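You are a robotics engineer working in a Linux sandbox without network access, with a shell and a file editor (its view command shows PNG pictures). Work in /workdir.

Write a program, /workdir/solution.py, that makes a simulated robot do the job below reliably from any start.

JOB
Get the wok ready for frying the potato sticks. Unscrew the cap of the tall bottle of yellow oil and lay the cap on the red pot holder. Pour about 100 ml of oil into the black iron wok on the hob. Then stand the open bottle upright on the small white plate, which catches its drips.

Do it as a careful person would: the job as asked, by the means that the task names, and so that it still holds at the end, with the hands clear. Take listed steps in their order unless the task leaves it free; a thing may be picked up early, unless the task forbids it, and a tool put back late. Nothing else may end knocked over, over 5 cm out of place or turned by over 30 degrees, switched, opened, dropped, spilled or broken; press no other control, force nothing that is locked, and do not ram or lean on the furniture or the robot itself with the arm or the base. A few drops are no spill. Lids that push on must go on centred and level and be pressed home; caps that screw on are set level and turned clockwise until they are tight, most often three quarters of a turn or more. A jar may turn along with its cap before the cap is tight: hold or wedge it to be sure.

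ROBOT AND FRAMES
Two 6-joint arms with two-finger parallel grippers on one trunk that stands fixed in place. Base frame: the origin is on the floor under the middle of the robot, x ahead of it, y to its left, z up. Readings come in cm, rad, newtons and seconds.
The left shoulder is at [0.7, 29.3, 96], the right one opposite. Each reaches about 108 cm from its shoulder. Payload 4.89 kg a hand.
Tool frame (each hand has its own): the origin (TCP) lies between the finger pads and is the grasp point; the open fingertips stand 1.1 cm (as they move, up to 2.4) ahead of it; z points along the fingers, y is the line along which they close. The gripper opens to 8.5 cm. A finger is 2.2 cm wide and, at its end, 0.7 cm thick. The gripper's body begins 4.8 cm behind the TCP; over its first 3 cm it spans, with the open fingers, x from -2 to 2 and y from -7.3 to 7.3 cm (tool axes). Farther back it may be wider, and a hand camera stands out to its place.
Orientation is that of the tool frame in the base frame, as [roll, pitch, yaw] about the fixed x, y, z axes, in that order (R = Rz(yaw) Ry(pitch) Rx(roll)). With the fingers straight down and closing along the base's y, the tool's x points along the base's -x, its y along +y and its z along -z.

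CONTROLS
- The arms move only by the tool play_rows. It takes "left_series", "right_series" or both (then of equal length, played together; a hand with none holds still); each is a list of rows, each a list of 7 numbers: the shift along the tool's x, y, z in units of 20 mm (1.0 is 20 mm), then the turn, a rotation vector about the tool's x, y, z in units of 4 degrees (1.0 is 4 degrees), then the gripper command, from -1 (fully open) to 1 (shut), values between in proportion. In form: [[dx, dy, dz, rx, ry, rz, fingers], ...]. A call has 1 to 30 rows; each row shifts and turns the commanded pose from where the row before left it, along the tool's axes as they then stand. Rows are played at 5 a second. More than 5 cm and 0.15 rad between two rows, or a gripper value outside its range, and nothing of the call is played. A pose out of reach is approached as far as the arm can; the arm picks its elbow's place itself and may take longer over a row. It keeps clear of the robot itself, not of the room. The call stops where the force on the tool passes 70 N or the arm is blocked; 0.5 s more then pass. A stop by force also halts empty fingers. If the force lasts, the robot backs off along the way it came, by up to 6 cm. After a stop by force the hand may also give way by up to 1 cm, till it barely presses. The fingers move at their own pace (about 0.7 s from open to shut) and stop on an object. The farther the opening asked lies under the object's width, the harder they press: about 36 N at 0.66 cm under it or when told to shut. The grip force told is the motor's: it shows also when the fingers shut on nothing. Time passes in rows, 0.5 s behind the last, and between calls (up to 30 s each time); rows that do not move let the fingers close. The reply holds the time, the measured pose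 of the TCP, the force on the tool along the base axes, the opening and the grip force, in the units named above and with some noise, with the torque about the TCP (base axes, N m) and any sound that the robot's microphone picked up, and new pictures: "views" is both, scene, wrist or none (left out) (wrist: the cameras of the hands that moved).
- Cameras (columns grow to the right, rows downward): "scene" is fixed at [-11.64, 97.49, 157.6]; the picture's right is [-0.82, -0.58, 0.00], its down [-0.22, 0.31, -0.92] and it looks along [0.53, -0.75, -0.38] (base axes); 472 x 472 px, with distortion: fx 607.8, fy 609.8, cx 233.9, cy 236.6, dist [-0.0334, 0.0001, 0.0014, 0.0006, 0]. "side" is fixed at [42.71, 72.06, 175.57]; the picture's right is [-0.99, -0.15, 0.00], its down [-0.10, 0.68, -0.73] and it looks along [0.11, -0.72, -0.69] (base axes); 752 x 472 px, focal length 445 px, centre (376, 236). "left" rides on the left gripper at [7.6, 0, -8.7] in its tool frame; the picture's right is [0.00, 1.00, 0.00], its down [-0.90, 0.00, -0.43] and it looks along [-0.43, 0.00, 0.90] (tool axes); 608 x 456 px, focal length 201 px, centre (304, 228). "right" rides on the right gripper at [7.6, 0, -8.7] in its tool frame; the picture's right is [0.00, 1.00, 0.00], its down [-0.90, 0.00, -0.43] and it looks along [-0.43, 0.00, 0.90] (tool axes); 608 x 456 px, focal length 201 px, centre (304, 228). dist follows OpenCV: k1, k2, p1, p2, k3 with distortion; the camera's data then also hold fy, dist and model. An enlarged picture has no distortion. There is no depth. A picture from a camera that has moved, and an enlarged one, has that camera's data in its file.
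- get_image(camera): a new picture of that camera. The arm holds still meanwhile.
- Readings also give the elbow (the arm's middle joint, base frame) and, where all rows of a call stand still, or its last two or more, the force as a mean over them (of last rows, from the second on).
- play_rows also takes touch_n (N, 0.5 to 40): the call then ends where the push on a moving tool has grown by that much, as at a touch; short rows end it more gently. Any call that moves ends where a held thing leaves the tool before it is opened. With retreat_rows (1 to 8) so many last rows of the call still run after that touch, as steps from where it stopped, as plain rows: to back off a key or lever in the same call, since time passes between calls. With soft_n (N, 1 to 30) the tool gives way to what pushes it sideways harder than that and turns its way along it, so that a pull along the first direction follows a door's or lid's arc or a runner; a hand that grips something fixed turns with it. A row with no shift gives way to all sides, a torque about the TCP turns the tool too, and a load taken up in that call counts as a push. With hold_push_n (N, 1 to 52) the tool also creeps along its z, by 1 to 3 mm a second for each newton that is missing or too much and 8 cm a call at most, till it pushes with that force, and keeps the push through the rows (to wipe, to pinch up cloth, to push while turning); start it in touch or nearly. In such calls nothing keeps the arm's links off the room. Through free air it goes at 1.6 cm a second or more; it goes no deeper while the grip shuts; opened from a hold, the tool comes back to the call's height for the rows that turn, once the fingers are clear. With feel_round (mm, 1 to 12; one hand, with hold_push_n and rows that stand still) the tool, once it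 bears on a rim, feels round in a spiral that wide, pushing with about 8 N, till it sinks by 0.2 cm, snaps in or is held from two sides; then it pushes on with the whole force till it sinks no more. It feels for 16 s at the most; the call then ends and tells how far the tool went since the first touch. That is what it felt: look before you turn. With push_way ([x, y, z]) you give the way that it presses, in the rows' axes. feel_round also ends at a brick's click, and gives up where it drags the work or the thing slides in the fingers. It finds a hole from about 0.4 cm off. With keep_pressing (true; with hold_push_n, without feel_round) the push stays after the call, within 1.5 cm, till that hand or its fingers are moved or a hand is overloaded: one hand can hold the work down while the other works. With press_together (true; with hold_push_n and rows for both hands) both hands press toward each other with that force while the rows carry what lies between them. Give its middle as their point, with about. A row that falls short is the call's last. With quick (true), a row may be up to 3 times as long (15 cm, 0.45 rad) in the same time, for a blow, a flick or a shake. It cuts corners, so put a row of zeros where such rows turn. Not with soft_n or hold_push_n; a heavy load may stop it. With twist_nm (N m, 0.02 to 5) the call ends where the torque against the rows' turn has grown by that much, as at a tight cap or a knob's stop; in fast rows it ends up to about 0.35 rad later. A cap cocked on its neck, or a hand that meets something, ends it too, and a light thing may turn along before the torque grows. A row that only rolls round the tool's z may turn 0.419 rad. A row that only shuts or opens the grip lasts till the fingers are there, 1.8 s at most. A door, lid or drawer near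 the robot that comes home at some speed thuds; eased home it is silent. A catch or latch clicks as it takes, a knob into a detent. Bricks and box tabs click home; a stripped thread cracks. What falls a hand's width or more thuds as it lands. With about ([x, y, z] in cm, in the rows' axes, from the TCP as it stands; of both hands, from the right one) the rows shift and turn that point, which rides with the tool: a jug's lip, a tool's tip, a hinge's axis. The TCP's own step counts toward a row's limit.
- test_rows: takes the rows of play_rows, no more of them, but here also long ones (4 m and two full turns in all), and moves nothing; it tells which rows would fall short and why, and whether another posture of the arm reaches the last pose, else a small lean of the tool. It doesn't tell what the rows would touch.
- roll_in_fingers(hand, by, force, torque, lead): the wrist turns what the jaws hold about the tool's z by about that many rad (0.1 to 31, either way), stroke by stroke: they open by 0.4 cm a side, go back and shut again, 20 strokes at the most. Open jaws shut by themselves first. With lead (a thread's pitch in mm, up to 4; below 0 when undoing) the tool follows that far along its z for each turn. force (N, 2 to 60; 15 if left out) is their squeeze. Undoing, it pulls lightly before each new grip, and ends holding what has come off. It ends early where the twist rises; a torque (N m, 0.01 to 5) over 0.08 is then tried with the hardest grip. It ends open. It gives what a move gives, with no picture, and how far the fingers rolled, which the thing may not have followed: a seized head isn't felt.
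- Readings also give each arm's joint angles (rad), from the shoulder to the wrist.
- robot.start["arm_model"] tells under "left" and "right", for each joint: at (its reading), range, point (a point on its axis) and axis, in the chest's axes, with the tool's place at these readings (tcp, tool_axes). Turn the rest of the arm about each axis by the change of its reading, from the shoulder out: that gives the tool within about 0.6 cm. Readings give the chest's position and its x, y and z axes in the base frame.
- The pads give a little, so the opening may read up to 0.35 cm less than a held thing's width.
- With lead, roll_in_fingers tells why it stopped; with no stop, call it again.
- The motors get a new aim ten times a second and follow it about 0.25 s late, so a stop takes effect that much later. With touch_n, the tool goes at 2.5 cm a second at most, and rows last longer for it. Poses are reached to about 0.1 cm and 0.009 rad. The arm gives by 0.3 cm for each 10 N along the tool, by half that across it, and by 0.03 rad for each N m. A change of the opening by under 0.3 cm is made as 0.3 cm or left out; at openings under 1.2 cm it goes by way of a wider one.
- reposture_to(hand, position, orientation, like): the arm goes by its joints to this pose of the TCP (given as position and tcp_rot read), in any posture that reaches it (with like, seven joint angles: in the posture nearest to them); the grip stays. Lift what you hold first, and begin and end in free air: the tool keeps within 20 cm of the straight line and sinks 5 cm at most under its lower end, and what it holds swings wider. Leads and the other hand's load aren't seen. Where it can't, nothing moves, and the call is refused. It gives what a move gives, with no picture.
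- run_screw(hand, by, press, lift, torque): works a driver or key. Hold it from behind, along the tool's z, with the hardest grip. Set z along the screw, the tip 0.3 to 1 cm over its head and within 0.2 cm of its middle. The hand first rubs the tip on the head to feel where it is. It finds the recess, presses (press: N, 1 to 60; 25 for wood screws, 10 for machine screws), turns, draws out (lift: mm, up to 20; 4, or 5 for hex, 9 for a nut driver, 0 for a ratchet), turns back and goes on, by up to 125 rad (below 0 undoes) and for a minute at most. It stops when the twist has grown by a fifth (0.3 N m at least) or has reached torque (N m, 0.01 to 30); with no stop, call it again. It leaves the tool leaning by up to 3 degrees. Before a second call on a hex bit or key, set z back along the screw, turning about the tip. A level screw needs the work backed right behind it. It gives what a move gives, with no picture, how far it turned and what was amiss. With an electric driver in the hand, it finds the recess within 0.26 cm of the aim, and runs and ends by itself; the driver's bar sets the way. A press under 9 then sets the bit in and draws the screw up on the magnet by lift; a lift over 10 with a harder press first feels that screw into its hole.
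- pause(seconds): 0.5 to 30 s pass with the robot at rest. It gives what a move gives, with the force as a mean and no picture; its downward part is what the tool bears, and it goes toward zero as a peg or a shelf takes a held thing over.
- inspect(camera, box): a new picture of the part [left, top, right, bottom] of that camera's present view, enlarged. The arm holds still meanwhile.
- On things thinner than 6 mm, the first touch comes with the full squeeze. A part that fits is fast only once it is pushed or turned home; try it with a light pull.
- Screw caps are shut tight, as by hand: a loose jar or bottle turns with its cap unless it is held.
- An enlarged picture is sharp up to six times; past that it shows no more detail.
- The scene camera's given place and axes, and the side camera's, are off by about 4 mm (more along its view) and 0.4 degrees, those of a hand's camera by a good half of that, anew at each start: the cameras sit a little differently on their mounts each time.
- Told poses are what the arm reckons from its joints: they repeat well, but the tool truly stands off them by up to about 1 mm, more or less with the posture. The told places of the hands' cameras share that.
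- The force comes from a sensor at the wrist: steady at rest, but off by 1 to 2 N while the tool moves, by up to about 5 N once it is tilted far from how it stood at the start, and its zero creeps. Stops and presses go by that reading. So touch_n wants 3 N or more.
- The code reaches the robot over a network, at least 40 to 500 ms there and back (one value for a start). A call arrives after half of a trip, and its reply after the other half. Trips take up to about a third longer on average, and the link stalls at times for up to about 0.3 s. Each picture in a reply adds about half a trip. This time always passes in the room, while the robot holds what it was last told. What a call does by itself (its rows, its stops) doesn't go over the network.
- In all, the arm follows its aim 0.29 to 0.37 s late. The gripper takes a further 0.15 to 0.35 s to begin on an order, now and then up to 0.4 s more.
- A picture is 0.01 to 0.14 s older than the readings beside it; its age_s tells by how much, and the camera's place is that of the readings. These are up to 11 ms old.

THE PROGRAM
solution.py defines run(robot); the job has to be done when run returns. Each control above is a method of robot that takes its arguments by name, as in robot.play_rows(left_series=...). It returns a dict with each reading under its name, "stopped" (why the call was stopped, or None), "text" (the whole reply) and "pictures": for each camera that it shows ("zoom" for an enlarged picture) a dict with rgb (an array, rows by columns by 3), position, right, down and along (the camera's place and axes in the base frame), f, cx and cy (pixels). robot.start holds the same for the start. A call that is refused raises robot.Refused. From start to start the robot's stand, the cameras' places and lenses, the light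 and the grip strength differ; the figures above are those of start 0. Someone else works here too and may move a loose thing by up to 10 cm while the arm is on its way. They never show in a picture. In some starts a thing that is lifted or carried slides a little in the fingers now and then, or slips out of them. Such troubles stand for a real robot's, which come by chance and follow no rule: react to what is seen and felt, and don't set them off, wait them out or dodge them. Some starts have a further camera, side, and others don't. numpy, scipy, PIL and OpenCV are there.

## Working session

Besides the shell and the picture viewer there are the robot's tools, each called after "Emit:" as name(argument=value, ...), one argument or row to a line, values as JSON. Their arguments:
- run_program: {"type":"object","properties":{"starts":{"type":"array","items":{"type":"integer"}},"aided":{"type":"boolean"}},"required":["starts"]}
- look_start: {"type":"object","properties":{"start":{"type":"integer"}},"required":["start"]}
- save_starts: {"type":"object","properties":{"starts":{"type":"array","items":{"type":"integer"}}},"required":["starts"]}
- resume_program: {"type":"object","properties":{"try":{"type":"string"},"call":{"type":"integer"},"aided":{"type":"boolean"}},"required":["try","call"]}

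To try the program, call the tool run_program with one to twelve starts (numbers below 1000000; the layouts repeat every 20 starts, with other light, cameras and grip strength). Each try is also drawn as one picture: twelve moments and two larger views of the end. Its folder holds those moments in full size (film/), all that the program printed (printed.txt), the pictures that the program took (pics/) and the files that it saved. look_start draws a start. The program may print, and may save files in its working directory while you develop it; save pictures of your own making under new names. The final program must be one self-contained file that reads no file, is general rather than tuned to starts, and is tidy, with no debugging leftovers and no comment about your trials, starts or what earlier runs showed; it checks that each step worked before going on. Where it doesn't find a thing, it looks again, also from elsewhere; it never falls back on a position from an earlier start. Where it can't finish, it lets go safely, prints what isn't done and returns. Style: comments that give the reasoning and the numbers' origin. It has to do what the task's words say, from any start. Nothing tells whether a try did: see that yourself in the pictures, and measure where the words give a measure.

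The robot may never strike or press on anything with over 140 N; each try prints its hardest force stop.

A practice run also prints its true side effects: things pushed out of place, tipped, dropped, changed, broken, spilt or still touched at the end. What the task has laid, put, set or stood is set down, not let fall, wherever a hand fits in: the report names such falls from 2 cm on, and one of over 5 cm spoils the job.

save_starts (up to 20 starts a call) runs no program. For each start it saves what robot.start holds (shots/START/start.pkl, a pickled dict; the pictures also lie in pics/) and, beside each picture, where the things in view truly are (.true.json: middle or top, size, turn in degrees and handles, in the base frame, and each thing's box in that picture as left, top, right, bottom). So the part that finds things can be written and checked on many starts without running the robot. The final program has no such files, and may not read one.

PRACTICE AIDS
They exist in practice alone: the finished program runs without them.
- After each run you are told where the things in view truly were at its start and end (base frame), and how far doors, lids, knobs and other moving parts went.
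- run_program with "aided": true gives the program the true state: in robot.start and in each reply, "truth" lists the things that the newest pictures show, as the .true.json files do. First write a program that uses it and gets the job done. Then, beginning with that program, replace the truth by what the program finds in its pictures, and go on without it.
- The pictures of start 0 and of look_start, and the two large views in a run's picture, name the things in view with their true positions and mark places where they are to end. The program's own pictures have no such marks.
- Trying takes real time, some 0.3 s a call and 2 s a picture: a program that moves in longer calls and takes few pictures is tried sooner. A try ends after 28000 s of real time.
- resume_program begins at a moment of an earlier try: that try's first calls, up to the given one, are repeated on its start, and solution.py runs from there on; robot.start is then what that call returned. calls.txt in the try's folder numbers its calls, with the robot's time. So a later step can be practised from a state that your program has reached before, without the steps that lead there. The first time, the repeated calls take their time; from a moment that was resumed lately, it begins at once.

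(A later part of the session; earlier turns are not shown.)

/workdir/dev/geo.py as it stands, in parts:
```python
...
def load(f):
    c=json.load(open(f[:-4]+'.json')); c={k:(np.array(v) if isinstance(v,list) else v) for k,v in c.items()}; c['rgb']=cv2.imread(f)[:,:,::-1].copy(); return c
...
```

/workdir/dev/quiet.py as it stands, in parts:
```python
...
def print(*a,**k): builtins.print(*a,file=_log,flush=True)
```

```bash
cd /workdir; ls; ls dev runs; wc -l dev/*.py; cat dev/p_head.py dev/p_const.py
```

```text
dev
pics
runs
shots
solution.py
start0
dev:
cat.py
e1.py
e2.py
e3.py
e4.py
e5.py
e6.py
geo.py
kin.py
lib0.py
list.py
m1.png
m2.png
m3.png
mont.py
p_const.py
p_head.py
p_see.py
quiet.py
snaps.py
sum0.sh
t1.py
t2.py
t3.py
t4.py
t5.py
v.png

runs:
002_start0
003_start0
004_start0
005_start0
006_start0
007_start0
008_start1
008_start2
008_start3
008_start4
009_start10
009_start11
009_start12
009_start5
009_start6
009_start7
009_start8
009_start9
    8 dev/cat.py
   15 dev/e1.py
    8 dev/e2.py
   19 dev/e3.py
   14 dev/e4.py
   12 dev/e5.py
   69 dev/e6.py
   22 dev/geo.py
   30 dev/kin.py
   42 dev/lib0.py
    9 dev/list.py
   14 dev/mont.py
    3 dev/p_const.py
   26 dev/p_head.py
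  327 dev/p_see.py
    4 dev/quiet.py
   12 dev/snaps.py
   13 dev/t1.py
   10 dev/t2.py
   12 dev/t3.py
   11 dev/t4.py
    8 dev/t5.py
  688 total
"""Open the oil bottle, pour 100 ml into the wok and stand the bottle on the plate.

The left hand holds the bottle across its flat sides from first to last. The right hand
unscrews the cap from above, lays it on the pot holder and otherwise serves as a second eye.
Lengths are in cm, angles in degrees and places in the base frame, unless said otherwise.
"""
import itertools

import cv2
import numpy as np
from scipy import ndimage
from scipy.spatial.transform import Rotation

# Sizes of the things, measured in enlarged pictures. Heights count from each thing's foot.
BOTTLE_HALF = 4.04        # half the width across the flats
BOTTLE_SQUARENESS = 3.05  # the section is a superellipse with this exponent
LABEL_LOW, LABEL_TOP = 5.6, 13.55
MOUTH_HEIGHT = 27.3
CAP_HEIGHT = 26.7         # the middle of the cap while it is screwed on
CAP_RADIUS, CAP_TALL = 1.85, 1.8
HOLDER_THICK = 1.2
PLATE_RADIUS, PLATE_RIM, PLATE_WELL = 8.9, 1.9, 0.7
WOK_RADIUS = 12.5
WOK_RIM, WOK_HANDLES = 13.0, 15.2   # above the counter, as the wok stands on the hob

UP = np.array([0.0, 0.0, 1.0])
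WORK_MIDDLE, WORK_HALF = np.array([70.0, 0.0]), 55.0
GREEN, RED = 0.08, 0.2
LABEL_SEEN=0.02; PLATE_SEEN=0.3; WOK_SEEN=0.2
```

```bash
cd /workdir; cat dev/p_see.py
```

```text
# ------------------------------------------------------------------------------ seeing

class View:
    """One picture with its camera, and colour measures that do not depend on the light."""

    def __init__(self, picture, fingers_from=None):
        self.camera = picture
        self.position = np.array(picture["position"], float)
        self.axes = np.array([picture[k] for k in ("right", "down", "along")], float)
        self.focal = np.array([picture["f"], picture.get("fy", picture["f"])])
        self.centre = np.array([picture["cx"], picture["cy"]]) - 0.5   # counted in array indices
        rgb = picture["rgb"].astype(np.float32)
        self.size = np.array(rgb.shape[1::-1])
        self.fingers_from = fingers_from or self.size[1]
        # Most of the kitchen is grey or white, so the median tint is the camera's cast.
        grey = rgb.mean(axis=2)
        lit = (grey > 60) & (rgb.max(axis=2) < 250)
        if lit.any():
            rgb /= np.median(rgb[lit] / grey[lit, None], axis=0)
        r, g, b = cv2.split(rgb)
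        total = r + g + b + 30   # the 30 keeps the grain of dark pixels from counting as colour
        self.maps = {
            "yellow": (np.minimum(r, g) - b) / total,
            "amber": (r - g) / total,
            "green": (g - np.maximum(r, b)) / total,
            "red": (r - np.maximum(g, b)) / total,
            "light": np.log((grey + 10) / (np.percentile(grey, 80) + 10)).astype(np.float32),
        }

    def project(self, points):
        local = (np.asarray(points, float) - self.position) @ self.axes.T
        xy = local[..., :2] / np.maximum(local[..., 2:], 1e-3)
        if "dist" in self.camera:   # only k1 amounts to a pixel; the bound stops it folding over
            r2 = np.minimum((xy ** 2).sum(axis=-1, keepdims=True), 2.0)
            xy = xy * (1 + self.camera["dist"][0] * r2)
        return self.centre + self.focal * xy

    def ray(self, pixel):
        xy = (np.asarray(pixel, float) - self.centre) / self.focal
        if "dist" in self.camera:
            xy = xy / (1 + self.camera["dist"][0] * (xy @ xy))
        return unit(np.append(xy, 1.0) @ self.axes)

    def on_plane(self, pixel, z):
        ray = self.ray(pixel)
        return self.position + ray * (z - self.position[2]) / ray[2]

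    def sample(self, name, points, clear_of_fingers=False):
        """A colour measure at these places in the room; NaN where they are out of view."""
        uv = self.project(points)
        values = ndimage.map_coordinates(self.maps[name], [uv[..., 1], uv[..., 0]],
                                         order=1, cval=np.nan)
        if clear_of_fingers:
            values[uv[..., 1] > self.fingers_from] = np.nan
        return values

    def blobs(self, name, threshold, least=8):
        """(middle pixel, area) of each patch of that colour, the largest first."""
        mask = (cv2.GaussianBlur(self.maps[name], (0, 0), 0.8) > threshold).astype(np.uint8)
        _, _, stats, middles = cv2.connectedComponentsWithStats(mask)
        found = [(m, s[cv2.CC_STAT_AREA]) for m, s in zip(middles[1:], stats[1:])]
        return sorted((b for b in found if b[1] >= least), key=lambda b: -b[1])


def unit(vector):
    return vector / np.linalg.norm(vector)


def climb(score, start, steps, halvings=5):
    """Pattern search for the maximum of score, which rates many parameter rows at once."""
    best, steps = np.array(start, float), np.array(steps, float)
    moves = np.array(list(itertools.product(*[(0, -1, 1) if s else (0,) for s in steps])))
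    for _ in range(halvings):
        for _ in range(25):
            tried = best + moves * steps
            values = score(tried)
            best = tried[values.argmax()]
            if values.argmax() == 0:
                break
        steps /= 2
    return best, float(values.max())


def grid(middle, half, step):
    """Points [x, y] of a square grid, as an array of rows by columns by 2."""
    line = np.arange(-half, half + step / 2, step)
    return np.stack(np.meshgrid(line, line, indexing="ij"), axis=-1) + np.asarray(middle)[:2]


def circles(middles, radius, z, count=48):
    """Points on a level circle round each of the middles."""
    angle = np.linspace(0, 2 * np.pi, count, endpoint=False)
    xy = middles[..., None, :2] + radius * np.stack([np.cos(angle), np.sin(angle)], axis=-1)
    return np.concatenate([xy, np.full_like(xy[..., :1], z)], axis=-1)


def bottle_outline(poses, half=BOTTLE_HALF, count=72):
    """The bottle's section at its foot for each pose [x, y, z, yaw], with outward normals."""
    angle = np.linspace(0, 2 * np.pi, count, endpoint=False)
    way = np.cos(angle) + 1j * np.sin(angle)
    n = BOTTLE_SQUARENESS
    edge = half * way / (abs(way.real) ** n + abs(way.imag) ** n) ** (1 / n)
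    normal = np.sign(way.real) * abs(way.real) ** (n - 1) \
        + 1j * np.sign(way.imag) * abs(way.imag) ** (n - 1)
    turn = np.exp(1j * np.radians(poses[:, 3:]))
    edge, normal = edge * turn, normal / abs(normal) * turn
    flat = np.zeros(edge.shape)
    return (poses[:, None, :3] + np.stack([edge.real, edge.imag, flat], axis=-1),
            np.stack([normal.real, normal.imag, flat], axis=-1))


def edge_contrast(view, name, edge, outward, pixels):
    """How much a colour drops across each point of an edge curve, going outward.

    The step is taken square to the curve as it appears in the picture, so that the
    parts of the curve that are seen end-on count as much as the others.
    """
    uv = view.project(edge)
    along = np.gradient(uv, axis=-2)
    across = along[..., ::-1] * [1, -1] / (np.linalg.norm(along, axis=-1, keepdims=True) + 1e-9)
    side = np.sign(((view.project(edge + 0.05 * outward) - uv) * across).sum(-1, keepdims=True))
    inside, outside = (
        ndimage.map_coordinates(view.maps[name], [p[..., 1], p[..., 0]], order=1, cval=np.nan)
        for p in (uv - side * across * pixels, uv + side * across * pixels))
    return np.nan_to_num(inside - outside)


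def label_score(views, poses, reach, held=False):
    """Yellow contrast along the label's outline, taken reach cm to either side of it.

    The top edge shows all round, through the clear plastic. The lower edge and the two
    flanks are left out for a bottle in the hand, where the fingers hide them.
    """
    foot, normal = bottle_outline(poses)
    total = 0.0
    for view in views:
        distance = np.linalg.norm(poses[:, :3].mean(axis=0) + LABEL_TOP * UP - view.position)
        pixels = max(1.0, reach * view.focal[0] / distance)
        parts = [edge_contrast(view, "yellow", foot + LABEL_TOP * UP, UP, pixels)]
        if not held:
            sight = view.position - foot
            facing = (normal * sight).sum(axis=-1) > 0
            parts.append(facing * edge_contrast(view, "yellow", foot + LABEL_LOW * UP, -UP, pixels))
            ahead = poses[:, None, :2] - view.position[:2]
            bearing = np.angle((sight[..., 0] + 1j * sight[..., 1])
                               / -(ahead[..., 0] + 1j * ahead[..., 1]))
            heights = np.linspace(LABEL_LOW + 0.5, LABEL_TOP - 0.5, 24)[:, None] * UP
            for flank in (bearing.argmin(axis=1), bearing.argmax(axis=1)):
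                pick = np.arange(len(poses)), flank, None
                parts.append(edge_contrast(view, "yellow", foot[pick] + heights, normal[pick], pixels))
        total = total + np.concatenate(parts, axis=1).mean(axis=1)
    return total / len(views)


def fit_bottle(views, pose, free_height=True):
    """Refine a standing bottle's pose [x, y, z of the foot, yaw]; also gives the score."""
    rise = 1.0 if free_height else 0.0
    starts = np.array([[*pose[:3], yaw] for yaw in (-30, 0, 30)])
    fits = [climb(lambda p: label_score(views, p, 0.6), s, [0.8, 0.8, 0.6 * rise, 10], 2)
            for s in starts]
    pose, score = max(fits, key=lambda fit: fit[1])
    pose, _ = climb(lambda p: label_score(views, p, 0.15), pose, [0.2, 0.2, 0.2 * rise, 4])
    pose[3] = (pose[3] + 45) % 90 - 45   # any pair of flats will do
    return pose, score


def crossing(view_a, pixel_a, view_b, pixel_b):
    """The point nearest to two lines of sight, and by how much they miss each other."""
    a, b = view_a.ray(pixel_a), view_b.ray(pixel_b)
    (s, t), *_ = np.linalg.lstsq(np.stack([a, -b], axis=1), view_b.position - view_a.position,
                                 rcond=None)
    p, q = view_a.position + s * a, view_b.position + t * b
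    return (p + q) / 2, np.linalg.norm(p - q) if min(s, t) > 5 else np.inf


def blob_radius(view, area, point):
    """The radius of a ball at that point that would cover so many pixels."""
    offset = point - view.position
    depth = offset @ view.axes[2]
    return np.sqrt(area / np.pi * abs(depth) / np.linalg.norm(offset)) * abs(depth) / view.focal[0]


def find_caps(views):
    """Places where two views agree on a green thing as large as the cap."""
    seen = [(view, view.blobs("green", GREEN)[:12]) for view in views]
    caps = []
    for (view_a, blobs_a), (view_b, blobs_b) in itertools.combinations(seen, 2):
        for (pixel_a, area_a), (pixel_b, area_b) in itertools.product(blobs_a, blobs_b):
            point, miss = crossing(view_a, pixel_a, view_b, pixel_b)
            if miss > 1.8:
                continue
            radii = blob_radius(view_a, area_a, point), blob_radius(view_b, area_b, point)
            if 1.0 < min(radii) and max(radii) < 2.7 \
                    and all(np.linalg.norm(point - c) > 2 for c in caps):
                caps.append(point)
    return caps


def find_capped_bottle(views):
    """The pose of the bottle that has the yellow label under a green cap, or None."""
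    fits = [fit_bottle(views[:2], cap - CAP_HEIGHT * UP) for cap in find_caps(views)]
    pose, score = max(fits, key=lambda fit: fit[1], default=(None, 0))
    return pose if score > LABEL_SEEN else None


def find_bottle_near(views, pose, half):
    """The pose of the bottle, capped or not, standing within half cm of a former pose."""
    xy = grid(pose, half, 0.8).reshape(-1, 2)
    poses = np.column_stack([xy, np.tile(pose[2:], (len(xy), 1))])
    rough = poses[label_score(views, poses, 0.8).argmax()]
    pose, score = fit_bottle(views, rough)
    return pose if score > LABEL_SEEN else None


def find_holder(views, counter):
    """The middle of the largest circle that fits on the red pot holder, or None."""
    z, step = counter + HOLDER_THICK, 0.4
    xy = grid(WORK_MIDDLE, WORK_HALF, step)
    points = np.concatenate([xy, np.full_like(xy[..., :1], z)], axis=-1)
    red = np.any([view.sample("red", points) > RED for view in views], axis=0)
    room = ndimage.distance_transform_edt(ndimage.binary_fill_holes(red)) * step
    if room.max() < 5:   # the holder is 18 cm square; no other red thing is a third of that
        return None
    middle = np.unravel_index(room.argmax(), room.shape)
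    patches, _ = ndimage.label(room > room.max() - step)
    return points[patches == patches[middle]].mean(axis=0)


def search_disc(score, near, half):
    """The best place [x, y] for score, from a 1 cm grid and then finer, with its rating."""
    xy = grid(near, half, 1.0).reshape(-1, 2)
    return climb(score, xy[score(xy).argmax()], [0.5, 0.5], 3)


def find_plate(views, counter, near=None, half=None):
    """The middle of the plate's well, or None.

    White on a near-white counter, the plate shows by the shadow under its rim: a ring of
    its radius that is brighter inside than outside, with nothing dark in the middle.
    """
    z = counter + PLATE_RIM

    def rim(xy, reach):
        steps = [view.sample("light", circles(xy, PLATE_RADIUS - reach, z), True)
                 - view.sample("light", circles(xy, PLATE_RADIUS + reach, z), True)
                 for view in views]
        return np.nan_to_num(steps)

    def score(xy):
        inside = [view.sample("light", circles(xy, PLATE_RADIUS - 1.5, z), True) for view in views]
        white = np.nan_to_num(inside, nan=-9) > -0.15
        return (white * np.tanh(rim(xy, 0.8) / 0.04)).mean(axis=2).max(axis=0)

    xy, rating = search_disc(score, WORK_MIDDLE if near is None else near, half or WORK_HALF)
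    xy, _ = climb(lambda p: np.tanh(rim(p, 0.3) / 0.3).sum(axis=(0, 2)), xy, [0.3, 0.3], 3)
    return (np.append(xy, counter + PLATE_WELL) if rating > PLATE_SEEN else None), rating


def find_wok(views, counter, near=None, half=None):
    """The middle of the wok's rim, or None: a dark disc of its size with lighter surroundings."""
    z = counter + WOK_RIM

    def dark(view, xy, radius):
        light = view.sample("light", circles(xy, radius, z, 36), True)
        return np.nan_to_num(np.clip((-0.45 - light) / 0.5, 0, 1))

    def score(xy):
        total = 0.0
        for view in views:
            inside = np.mean([dark(view, xy, r) for r in (5, 9, WOK_RADIUS - 1)], axis=(0, 2))
            total = total + inside - 0.7 * dark(view, xy, WOK_RADIUS + 1.5).mean(axis=1)
        return total / len(views)

    xy, rating = search_disc(score, WORK_MIDDLE if near is None else near, half or WORK_HALF)
    return (np.append(xy, z) if rating > WOK_SEEN else None), rating


def camera_side_error(view):
    """How far a hand's camera truly sits to the right of its told place.

    The fingers are mirror images of each other about the tool's middle plane, so the
    column about which their edges mirror tells where that plane is. Rows 265 to 305 show
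    the open fingertips, some 10.5 cm deep.
    """
    edges = cv2.Sobel(cv2.GaussianBlur(view.maps["light"], (0, 0), 1.0), cv2.CV_32F, 1, 0)
    edges = np.tanh(edges[265:305] / 0.5)
    shifts, reach = np.arange(-14, 14.1, 0.25), np.arange(65, 125)
    rows = np.arange(len(edges))[:, None] + 0 * reach

    def side(column):
        return ndimage.map_coordinates(edges, [rows, column + 0 * rows], order=1)

    match = [-(side(view.centre[0] + s + reach) * side(view.centre[0] + s - reach)).sum()
             for s in shifts]
    return -shifts[np.argmax(match)] * 10.5 / view.focal[0]


def fit_held_bottle(view, expected):
    """The pose of the upright bottle in the hand, from its label's top edge, and the score."""
    def score(reach):
        return lambda poses: label_score([view], poses, reach, held=True)

    slid = expected + np.arange(-5, 1.5, 0.1)[:, None] * [0, 0, 1, 0]
    pose = slid[score(0.25)(slid).argmax()]
    pose, rating = climb(score(0.2), pose, [0.2, 0.2, 0.2, 0], 2)
    pose, _ = climb(score(0.08), pose, [0.1, 0.1, 0.1, 2], 4)
    return pose, rating


def oil_level(view, pose):
    """The oil's height over the bottle's foot and the contrast of its edge.

    Looking down through the clear shoulder, the camera sees the amber surface end at the
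    far wall. The mean along that wall gets over the patches where the window mirrors in it.
    """
    wall, normal = (a[0] for a in bottle_outline(pose[None], BOTTLE_HALF - 0.15, 240))
    away = unit((pose[:3] - view.position) * [1, 1, 0])
    wall = wall[normal @ away > 0.8]
    heights = np.arange(3.0, 18.0, 0.02)
    amber = np.nan_to_num(view.sample("amber", wall + heights[:, None, None] * UP)).mean(axis=1)
    # Broad smoothing picks the oil's edge from among the ribs' glints; fine smoothing places it.
    broad = -ndimage.gaussian_filter1d(amber, 15, order=1) * 15 * np.sqrt(2 * np.pi)
    fine = -ndimage.gaussian_filter1d(amber, 6, order=1)
    close = abs(heights - heights[broad.argmax()]) < 0.3
    return float(heights[close][fine[close].argmax()]), float(broad.max())
```

```bash
cd /workdir; cat dev/quiet.py dev/lib0.py dev/e6.py; cat dev/snaps.py dev/t1.py
```

```text
import builtins, warnings
warnings.filterwarnings('ignore')
_log=open('log.txt','w')
def print(*a,**k): builtins.print(*a,file=_log,flush=True)
import numpy as np, pickle, cv2
from scipy.spatial.transform import Rotation as Rot
np.set_printoptions(precision=3,suppress=True,linewidth=200)
def rz(d): return Rot.from_euler('z',d,degrees=True).as_matrix()
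def ry(d): return Rot.from_euler('y',d,degrees=True).as_matrix()
DOWN=np.diag([-1.,1,-1])
def side(yaw,roll=0,pitch=0): return rz(yaw)@ry(pitch)@np.array([[0,0,1],[0,-1,0],[1,0,0.]])@rz(roll)
class B:
    def __init__(s,robot):
        s.robot=robot; s.r=dict(robot.start); s.g={'left':-1,'right':-1}; s.n=0; s.cams={}
    def call(s,name,quiet=False,**k):
        r=getattr(s.robot,name)(**k); s.r.update(r); s.n+=1
        if not quiet:
            extra={a:b for a,b in r.items() if not any(a.startswith(p) for p in('left_','right_','chest','truth','pictures','text','time','left joints','right joints')) and b is not None}
            print(s.n,name,'t',r.get('time'),extra)
        return r
    def pose(s,h): return np.array(s.r[h+'_position']),Rot.from_euler('xyz',s.r[h+'_tcp_rot']).as_matrix()
    def show(s,h,tag=''):
        r=s.r; print('   ',tag,h,r[h+'_position'],r[h+'_tcp_rot'],'F',r[h+'_wrist_force'],r.get(h+'_mean force'),'T',r[h+'_ft_torque'],'w',r[h+'_grip_width'],r[h+'_gripper_force'],'q',r[h+'_joint angles'])
    def move(s,h,P=None,R=None,step=3.0,turn=0.12,grip=None,**k):
        p,r=s.pose(h); P=p if P is None else np.array(P,float); R=r if R is None else R
        if grip is not None: s.g[h]=grip
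        w=Rot.from_matrix(r.T@R).as_rotvec(); n=max(1,int(np.ceil(max(np.linalg.norm(P-p)/step,np.linalg.norm(w)/turn))))
        rows=[]
        for i in range(n):
            ri=r@Rot.from_rotvec(w*i/n).as_matrix()
            rows.append([*(ri.T@(P-p)/n/2).tolist(),*(np.degrees(w)/n/4).tolist(),s.g[h]])
        for i in range(0,n,30):
            o=s.call('play_rows',**{h+'_series':rows[i:i+30]},**k)
            if o['stopped']: break
        s.show(h); return o
    def grip(s,h,g):
        s.g[h]=g; o=s.call('play_rows',**{h+'_series':[[0,0,0,0,0,0,g]]*3}); s.show(h,'grip'); return o
    def truth(s,name): return next((t for t in s.r['truth'] if t['name']==name),None)
    def tr(s,*names): print('    truth',[(t['name'][:9],t['centre'],t['yaw'],t['tilt']) for t in s.r['truth'] if t['name'] in ('lid','sunflower oil bottle')+names], {k for t in s.r['truth'] for k in t}-{'name','centre','size','yaw','tilt','foot_top_z','handles'})
    def pic(s,c): return s.call('get_image',camera=c,quiet=True)['pictures'][c]
    def zoom(s,c,P,half):
        p=s.cams.get(c) or s.pic(c)
        if c in('scene','side'): s.cams[c]=p
        d=np.array(P)-p['position']; z=d@p['along']; u=p['cx']+p['f']*(d@p['right'])/z; v=p['cy']+p['f']*(d@p['down'])/z; k=p['f']*half/z
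        H,W=p['rgb'].shape[:2]
        return s.call('inspect',quiet=True,camera=c,box=[int(max(0,u-k)),int(max(0,v-k)),int(min(W,u+k)),int(min(H,v+k))])['pictures']['zoom']
class A(B):
    def __init__(s,robot):
        B.__init__(s,robot); s.T={}; s.k=0; s.note(robot.start); s.fixed=[c for c in('scene','side') if c in robot.start['pictures']]
    def note(s,r,name=''):
        for t in r.get('truth',[]):
            o=s.T.get(t['name'])
            if 'potato' in t['name']: continue
            if o and np.linalg.norm(np.subtract(o['centre'],t['centre']))>0.5 and (t['name'] not in s.held): print('  !!MOVED',name,s.n,r.get('time'),t['name'],o['centre'],o['yaw'],'->',t['centre'],t['yaw'],t['tilt'],'L',s.r['left_position'],'R',s.r['right_position'])
            s.T[t['name']]=t
    held=()
    def call(s,name,quiet=False,**k):
        r=B.call(s,name,quiet=quiet,**k); s.note(r,name); return r
    def snap(s,tag,*cams,box=None):
        out=[]
        for c in cams:
            p=s.call('inspect',quiet=True,camera=c,box=box)['pictures']['zoom'] if box else s.pic(c)
            out.append(dict(p,name=c))
        s.k+=1; pickle.dump(dict(views=out,truth=dict(s.T),r={k:v for k,v in s.r.items() if k not in('pictures','truth','arm_model')}),open(f'snap_{s.k:02d}_{tag}.pkl','wb'))
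    def at(s,n): return np.array(s.T[n]['centre'])
    def fz(s,h='left',t=0.5): return s.call('pause',seconds=t,quiet=True)[h+'_mean force'][2]
    def inhand(s,tag):
        p,R=s.pose('left'); t=s.T['sunflower oil bottle']; print('  INHAND',tag,R.T@(np.array(t['centre'])-p),t['tilt'],t['yaw'],s.r['left_grip_width'])
def run(robot):
    b=A(robot); BO='sunflower oil bottle'; H=11.5
    watch=ry(-40)@DOWN
    b.move('right',[42,-22,128],watch)
    b.call('reposture_to',hand='left',position=[40,18,126],orientation=Rot.from_matrix(side(0,0,45)).as_euler('xyz').tolist(),like=[0.6,-0.2,0,1.75,-0.7,-2.1,0]); b.show('left')
    b.snap('survey','left','right',*b.fixed)
    for i in range(4):
        c=b.at(BO); b.move('left',[c[0]-16,c[1],90+H],side(0)); b.snap('pre','left','right')
        if np.linalg.norm(b.at(BO)-c)>0.3: continue
        b.move('left',[c[0]-7.5,c[1],90+H],side(0),step=2); b.snap('near','left')
        if np.linalg.norm(b.at(BO)-c)>0.3: continue
        break
    b.move('left',[c[0],c[1],90+H],side(0),step=0.5,touch_n=4); f0=b.fz()
    b.grip('left',1); b.snap('gripped','left'); b.snap('level','left',box=[184,150,424,330]); b.inhand('grip'); b.held=(BO,'lid')
    b.move('left',[c[0],c[1],90+H+4],side(0),step=1); print('  WEIGHT',f0-b.fz()); b.inhand('lift')
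    h=b.at('pot holder'); d=(h-c)[:2]/np.linalg.norm((h-c)[:2]); s=c[:2].copy()
    while np.linalg.norm(s-[6,-42])>70.5: s+=d*0.5
    b.move('left',[*s,90+H+4],side(0),step=1.5); b.move('left',[*s,90+H-0.6],side(0),step=0.4,touch_n=4); b.inhand('down')
    b.move('right',[s[0]-6,s[1]-8,125],DOWN); l=b.at('lid')
    b.move('right',[*l[:2],122],DOWN,grip=-0.5); b.snap('overcap','right')
    b.move('right',[*l[:2],l[2]+1.5],DOWN,step=0.5,touch_n=4); b.snap('oncap','right')
    b.grip('right',0.3)
    r=b.call('roll_in_fingers',hand='right',by=-12,force=30,torque=2.0,lead=-3); b.show('right'); b.inhand('unscrewed')
    p,R=b.pose('right'); b.move('right',p+[0,0,3],step=0.7); b.snap('capoff','right',*b.fixed[:1])
    q=b.r['right_joint angles']; tw=np.degrees(q[0]-q[6])
    b.move('right',p+[-4,-8,4],R@rz(tw/2),turn=0.14); h=b.at('pot holder')
    b.move('right',[h[0],h[1],108],DOWN,turn=0.14); b.snap('overholder','right'); h=b.at('pot holder')
    b.move('right',[h[0],h[1],95],DOWN); b.snap('lowholder','right')
    b.move('right',[h[0],h[1],92],DOWN,step=0.3,touch_n=3); b.grip('right',-0.3); b.held=(BO,)
    b.move('right',[h[0],h[1],108],DOWN,grip=-1); b.snap('laid','right')
    b.move('right',[45,-48,125],rz(35)@watch); b.snap('wok','right',*b.fixed[:1])
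    b.move('left',[*s,114],side(0),step=1.5); b.inhand('up'); w=b.at('iron wok'); P=[w[0],w[1]+18.5,114]
    b.move('left',P,side(0),step=2); b.inhand('atwok'); b.snap('atwok','right','left'); b.snap('level0','left',box=[184,150,424,330])
    f=[b.fz() for i in range(2)]
    b.move('left',P,side(0,70),turn=0.08); 
    a=70
    while a<100:
        a+=2.5 if a<80 else 1.5
        b.move('left',P,side(0,a),turn=0.05); f1=b.fz(); b.fz(t=2); f2=b.fz(); print('  POUR',a,f1,f2)
        if f2-f1>0.13 and f2-f[-1]>0.4: break
    b.fz(t=4); b.snap('pouring','right','left'); b.inhand('pour')
    b.move('left',P,side(0),turn=0.1); print('  LOSS',b.fz()-f[-1]); b.inhand('back'); b.snap('level1','left',box=[184,150,424,330]); b.snap('poured','right','left')
    t=b.at('side plate'); b.move('left',[t[0],t[1]-18,114],side(0),step=2); b.snap('toplate','left',*b.fixed)
    b.move('right',[42,-22,128],watch); t=b.at('side plate')
    b.move('left',[t[0],t[1],108],side(0),step=2); b.snap('overplate','left','right',*b.fixed); t=b.at('side plate'); b.inhand('overplate')
    b.move('left',[t[0],t[1],104],side(0),step=2); b.move('left',[t[0],t[1],100],side(0),step=0.3,touch_n=3); b.inhand('set')
    b.grip('left',-1); b.held=(); p,R=b.pose('left'); b.move('left',p-[12,0,0],R,step=1); b.move('left',p+[-14,0,6],R); b.snap('end','left','right',*b.fixed)
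import pickle, glob, sys, cv2, numpy as np
def snaps(tag,pat='runs/00[89]_*'):
    out=[]
    for f in sorted(glob.glob(f'/workdir/{pat}/snap_*_{tag}.pkl'),key=lambda f:(int(f.split('start')[1].split('/')[0]),f)):
        d=pickle.load(open(f,'rb')); d['id']=f.split('/')[-2]; d['start']=int(f.split('start')[1].split('/')[0]); out.append(d)
    return out
def sheet(ims,n,h,out='/workdir/dev/v.png',labels=None):
    ims=[cv2.resize(np.ascontiguousarray(i),(int(i.shape[1]*h/i.shape[0]),h),interpolation=cv2.INTER_AREA if i.shape[0]>h else cv2.INTER_CUBIC) for i in ims]
    ims=[np.dstack([i]*3) if i.ndim==2 else i for i in ims]
    for i,l in zip(ims,labels or []): cv2.putText(i,str(l),(3,14),0,0.5,(255,0,0),1)
    rows=[np.hstack(ims[i:i+n]) for i in range(0,len(ims),n)]; w=max(r.shape[1] for r in rows)
    cv2.imwrite(out,np.vstack([np.pad(r,((0,0),(0,w-r.shape[1]),(0,0))) for r in rows])[:,:,::-1])
import sys,time; sys.path.insert(0,'/workdir/dev')
from snaps import *
for f in ('p_head','p_const','p_see'): exec(open(f'/workdir/dev/{f}.py').read())
np.set_printoptions(precision=2,suppress=True,linewidth=200)
def V(d,n=9): return [View(p,250 if p['name'] in('left','right') else None) for p in d['views'][:n]]
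def T(d,n): return np.array(d['truth'][n]['centre'])
def bt(d): return np.array([*T(d,'sunflower oil bottle')[:2],90,0])
if __name__=='__main__':
  for d in snaps('survey'):
    v=V(d); t=time.time(); caps=find_caps(v)
    fits=[fit_bottle(v[:2],c-CAP_HEIGHT*UP) for c in caps]; p,s=max(fits,key=lambda f:f[1])
    h=find_holder(v[:2],p[2]); pl,pr=find_plate(v[:2],p[2]); w,wr=find_wok(v[:2],p[2])
    print(d['start'],len(caps),p-bt(d),np.array(sorted(f[1] for f in fits)[::-1][:2]),'H',(h-T(d,'pot holder'))[:2],'P',(pl-T(d,'side plate'))[:2],round(pr,2),'W',(w-T(d,'iron wok'))[:2],round(wr,2),round(time.time()-t,1))
```

View /workdir/start0/pics/000_side.png

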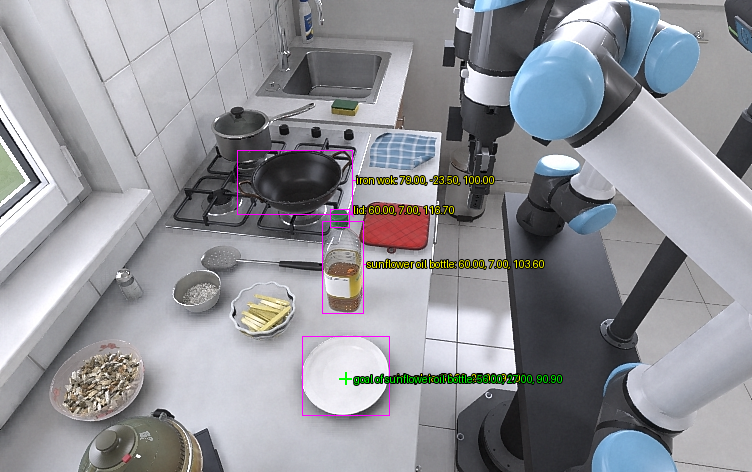

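```bash
cd /workdir; ls runs/009_start9 runs/009_start9/film; cut -c1-230 runs/009_start9/log.txt | grep -v '^    \+\(grip \)\?\(left\|right\)' | head -120
```

```text
runs/009_start9:
calls.txt
film
film.png
log.txt
pics
printed.txt
snap_01_survey.pkl
snap_02_pre.pkl
snap_03_near.pkl
snap_04_gripped.pkl
snap_05_level.pkl
snap_06_overcap.pkl
snap_07_oncap.pkl
snap_08_capoff.pkl
snap_09_overholder.pkl
snap_10_lowholder.pkl
snap_11_laid.pkl
snap_12_wok.pkl
snap_13_atwok.pkl
snap_14_level0.pkl
snap_15_pouring.pkl
snap_16_level1.pkl
snap_17_poured.pkl
snap_18_toplate.pkl
snap_19_overplate.pkl
snap_20_end.pkl
solution.py

runs/009_start9/film:
00_0s.png
01_13s.png
02_24s.png
03_61s.png
04_75s.png
05_86s.png
06_99s.png
07_117s.png
08_139s.png
09_167s.png
10_173s.png
11_184s.png
1 play_rows t 2.0 {}
2 reposture_to t 6.8 {}
7 play_rows t 10.7 {}
10 play_rows t 12.9 {}
12 play_rows t 16.9 {}
14 play_rows t 19.9 {}
  INHAND grip [ 2.19   0.029 -0.005] 0 -90.0 7.6
17 play_rows t 22.6 {}
  WEIGHT 5.3500000000000005
  INHAND lift [-0.16 -0.02 -0.06] 0 -90.0 7.6
19 play_rows t 25.2 {}
20 play_rows t 27.2 {'stopped': "stopped in row 7 (left hand): the force on the tool changed by as much as was asked; the commanded pose now lies on the row's line, as far along as the tool got", 'stopped in row 7 (left hand)': "t
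  INHAND down [-0.16 -0.03 -0.01] 0 -90.0 7.6
21 play_rows t 29.4 {}
22 play_rows t 31.0 {}
24 play_rows t 33.7 {}
26 play_rows t 36.5 {}
27 roll_in_fingers t 60.6 {'stopped': 'it has come off its thread and is still held', 'fingers rolled': -6.109, 'strokes': 3}
  INHAND unscrewed [-0.22 -0.03 -0.03] 0 -90.0 7.6
28 play_rows t 62.4 {}
31 play_rows t 65.8 {}
32 play_rows t 68.8 {}
34 play_rows t 70.8 {}
36 play_rows t 73.2 {'stopped': "stopped in row 7 (right hand): the force on the tool changed by as much as was asked; the commanded pose now lies on the row's line, as far along as the tool got", 'stopped in row 7 (right hand)': 
37 play_rows t 75.3 {}
38 play_rows t 77.2 {}
40 play_rows t 80.3 {}
43 play_rows t 82.9 {}
  INHAND up [-0.44  0.02 -0.3 ] 1 -90.0 7.56
44 play_rows t 85.9 {}
  INHAND atwok [-0.39  -0.001 -0.31 ] 1 -90.0 7.56
50 play_rows t 92.8 {}
51 play_rows t 93.8 {}
  POUR 72.5 -6.63 -6.69
55 play_rows t 99.8 {}
  POUR 75.0 -6.79 -6.74
59 play_rows t 105.8 {}
  POUR 77.5 -6.61 -6.56
63 play_rows t 111.7 {}
  POUR 80.0 -6.66 -6.71
67 play_rows t 117.8 {}
  POUR 81.5 -6.82 -6.8
71 play_rows t 123.7 {}
  POUR 83.0 -6.33 -6.32
75 play_rows t 129.6 {}
  POUR 84.5 -6.95 -6.95
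79 play_rows t 135.6 {}
  POUR 86.0 -6.8 -6.79
83 play_rows t 141.5 {}
  POUR 87.5 -7.16 -7.04
87 play_rows t 147.4 {}
  POUR 89.0 -6.22 -6.05
  INHAND pour [-0.452  0.051 -0.228] 89 -89.0 7.6
94 play_rows t 161.4 {}
  LOSS 0.9199999999999999
  INHAND back [-0.38  -0.029 -0.22 ] 1 -90.0 7.56
99 play_rows t 166.8 {}
103 play_rows t 170.0 {}
104 play_rows t 172.8 {}
  INHAND overplate [-0.871 -0.001 -0.479] 1 -90.0 7.56
109 play_rows t 174.9 {}
110 play_rows t 176.1 {'stopped': "stopped in row 3 (left hand): the force on the tool changed by as much as was asked; the commanded pose now lies on the row's line, as far along as the tool got", 'stopped in row 3 (left hand)': 
  INHAND set [-0.803  0.037 -0.531] 1 -90.0 7.56
111 play_rows t 178.7 {}
112 play_rows t 181.9 {}
113 play_rows t 183.3 {}
```

```bash
cd /workdir; grep -A1 -h "stopped in row" runs/009_start{5,6,7}/log.txt | grep -v '^--' | cut -c1-150 | grep -v play_rows; grep -A1 -h roll_in runs/009_start{5,6,7}/log.txt | cut -c1-260; cat dev/t3.py dev/t4.py dev/t5.py; python3 - <<'E'
import pickle
d=pickle.load(open('/workdir/shots/0/start.pkl','rb'))
for h in('left','right'): print([j['range'] for j in d['arm_model'][h]['joints']] if 'joints' in d['arm_model'][h] else d['arm_model'][h].keys())
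E
```

```text
     left [62.64, -0.13, 101.52] [-2.857, -1.571, -0.288] F [-2.2, 3.2, 1.6] [-2.94, 3.1, -0.55] T [-0.02, 0.61, -0.41] w 7.57 41.7 q [0.66, 0.469, 0.
     right [56.03, -20.05, 93.5] [3.142, -0.003, -3.138] F [-0.1, 0.4, 0.8] [-0.13, -0.06, 0.48] T [0.02, -0.04, -0.01] w 3.64 43.1 q [0.166, 0.218, 0
     left [61.05, 27.05, 102.15] [-0.871, -1.571, -2.277] F [-2.8, 3.7, 1.8] [-2.27, 3.29, 0.39] T [-0.02, 0.65, -0.49] w 7.57 42.1 q [0.045, 0.056, 0
     left [59.05, 4.13, 101.57] [-0.875, -1.571, -2.269] F [1.8, 0.4, -1.5] [1.68, 0.77, -3.67] T [0.01, 0.26, 0.02] w 7.57 43.7 q [0.634, 0.358, 0.0,
     right [51.02, -20.01, 93.56] [-3.138, 0.002, 3.14] F [-0.8, 0.0, -0.1] [-0.39, -0.04, 0.07] T [0.01, -0.17, 0.02] w 3.67 27.1 q [0.185, 0.113, 0.
     left [56.07, 27.0, 102.22] [1.042, -1.569, 2.102] F [1.5, 0.3, -1.6] [1.82, 0.47, -2.06] T [0.03, 0.26, 0.05] w 7.57 43.2 q [0.063, -0.056, 0.0, 
     left [63.81, -1.78, 101.56] [1.646, -1.567, 1.494] F [-0.4, 2.0, -3.5] [-0.32, 2.36, -5.96] T [-0.06, -0.05, -0.31] w 7.56 44.3 q [0.67, 0.51, 0.
     right [56.0, -25.03, 93.41] [-3.138, 0.007, -3.14] F [-0.5, 0.2, 1.0] [-0.81, -0.64, 0.09] T [0.0, -0.07, 0.0] w 3.6 42.1 q [0.073, 0.176, 0.0, 1
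     left [61.07, 22.03, 102.79] [-0.26, -1.566, -2.889] F [-0.3, 2.2, -3.3] [-0.51, 2.2, -4.27] T [-0.03, 0.02, -0.32] w 7.53 42.8 q [0.197, 0.103, 0
27 roll_in_fingers t 69.6 {'stopped': 'it has come off its thread and is still held', 'fingers rolled': -6.283, 'strokes': 3}
     right [62.8, -0.11, 119.16] [3.128, 0.009, 0.004] F [0.4, 0.2, -1.2] [-0.13, -0.06, 0.48] T [-0.01, 0.1, 0.0] w 3.64 42.7 q [0.447, 0.548, 0.0, 0.733, 1.265, 1.58, -2.698]
--
27 roll_in_fingers t 64.0 {'stopped': 'it has come off its thread and is still held', 'fingers rolled': -6.283, 'strokes': 3}
     right [59.32, 3.97, 119.17] [-3.128, 0.012, 0.0] F [-0.9, -0.2, 0.2] [-0.39, -0.04, 0.07] T [0.03, -0.13, -0.01] w 3.67 43.9 q [0.515, 0.527, 0.0, 0.768, 1.292, 1.553, -2.627]
--
27 roll_in_fingers t 61.3 {'stopped': 'it has come off its thread and is still held', 'fingers rolled': -6.109, 'strokes': 3}
     right [63.85, -1.83, 119.19] [-3.136, 0.002, -0.178] F [-0.5, 0.2, -0.8] [-0.81, -0.64, 0.09] T [-0.02, -0.06, -0.01] w 3.63 44.0 q [0.414, 0.525, 0.0, 0.771, 1.3, 1.566, -2.55]
from t1 import *
import t1, geo
def sc(views,held=False,reach=0.1,p0=(60,7,90,0)):
    return climb(lambda p: t1.label_score(views,p,reach,held),p0,[.2,.2,.2,3],6)
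zs=[View(geo.load(f'/workdir/runs/002_start0/pics/{n}_zoom.png')) for n in ('005','004','001')]
lv=snaps('level')[:6]; lvv=[V(d) for d in lv]
orig=t1.bottle_outline
for half in (4.0,4.04,4.08):
  for n in (2.8,3.0,3.2):
    t1.BOTTLE_SQUARENESS=n; t1.bottle_outline=lambda poses: orig(poses,half)
    r=[sc([z]) for z in zs]; l=[sc(v,True,0.06,bt(d)) for v,d in zip(lvv,lv)]
    print(half,n,*[f'{p-[60,7,90,0]} {s:.4f}' for p,s in r[:2]],'|',np.mean([p-bt(d) for (p,s),d in zip(l,lv)],0),round(np.mean([s for p,s in l]),4))
from t1 import *
import t1
orig=t1.bottle_outline
D=[(V(s),V(p),V(n),bt(n)) for s,p,n in zip(snaps('survey'),snaps('pre'),snaps('near'))]
for sv,pv,nv,t in D:
    e=camera_side_error(sv[0])
    for v in (sv,pv,nv): v[0].position+=e*v[0].axes[0]
for half,n,lo,hi in ((4.0,3.1,5.6,13.55),(4.03,3.1,5.6,13.55),(4.03,3.1,5.45,13.55),(4.03,3.1,5.45,13.65)):
    t1.BOTTLE_SQUARENESS=n; t1.bottle_outline=lambda poses: orig(poses,half); t1.LABEL_LOW=lo; t1.LABEL_TOP=hi
    R=[[fit_bottle(v,t+[.5,.3,.3,0])[0]-t for v in (sv[:2],pv[:1],nv[:1],[sv[0],pv[0],nv[0]])] for sv,pv,nv,t in D]
    print(half,n,lo,hi,*np.mean(R,0),'\n     sd',*np.std(R,0))
from t1 import *
for a,b,c in zip(snaps('level'),snaps('level0'),snaps('level1')):
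    out=[]
    for d in (a,b,c):
        v=V(d)[0]; P=np.array(d['r']['left_position']); pose,s=fit_held_bottle(v,np.array([*P[:2],P[2]-11.5,0]))
        t=T(d,'sunflower oil bottle')-[0,0,13.65]; h,q=oil_level(v,pose)
        out.append(f'{pose-[*t,0]} {s:.2f} L {h:.2f} {q:.3f}')
    print(a['start'],*out,sep=' | ')
dict_keys(['at', 'range', 'point', 'axis', 'slides', 'tcp', 'tool_axes'])
dict_keys(['at', 'range', 'point', 'axis', 'slides', 'tcp', 'tool_axes'])
```

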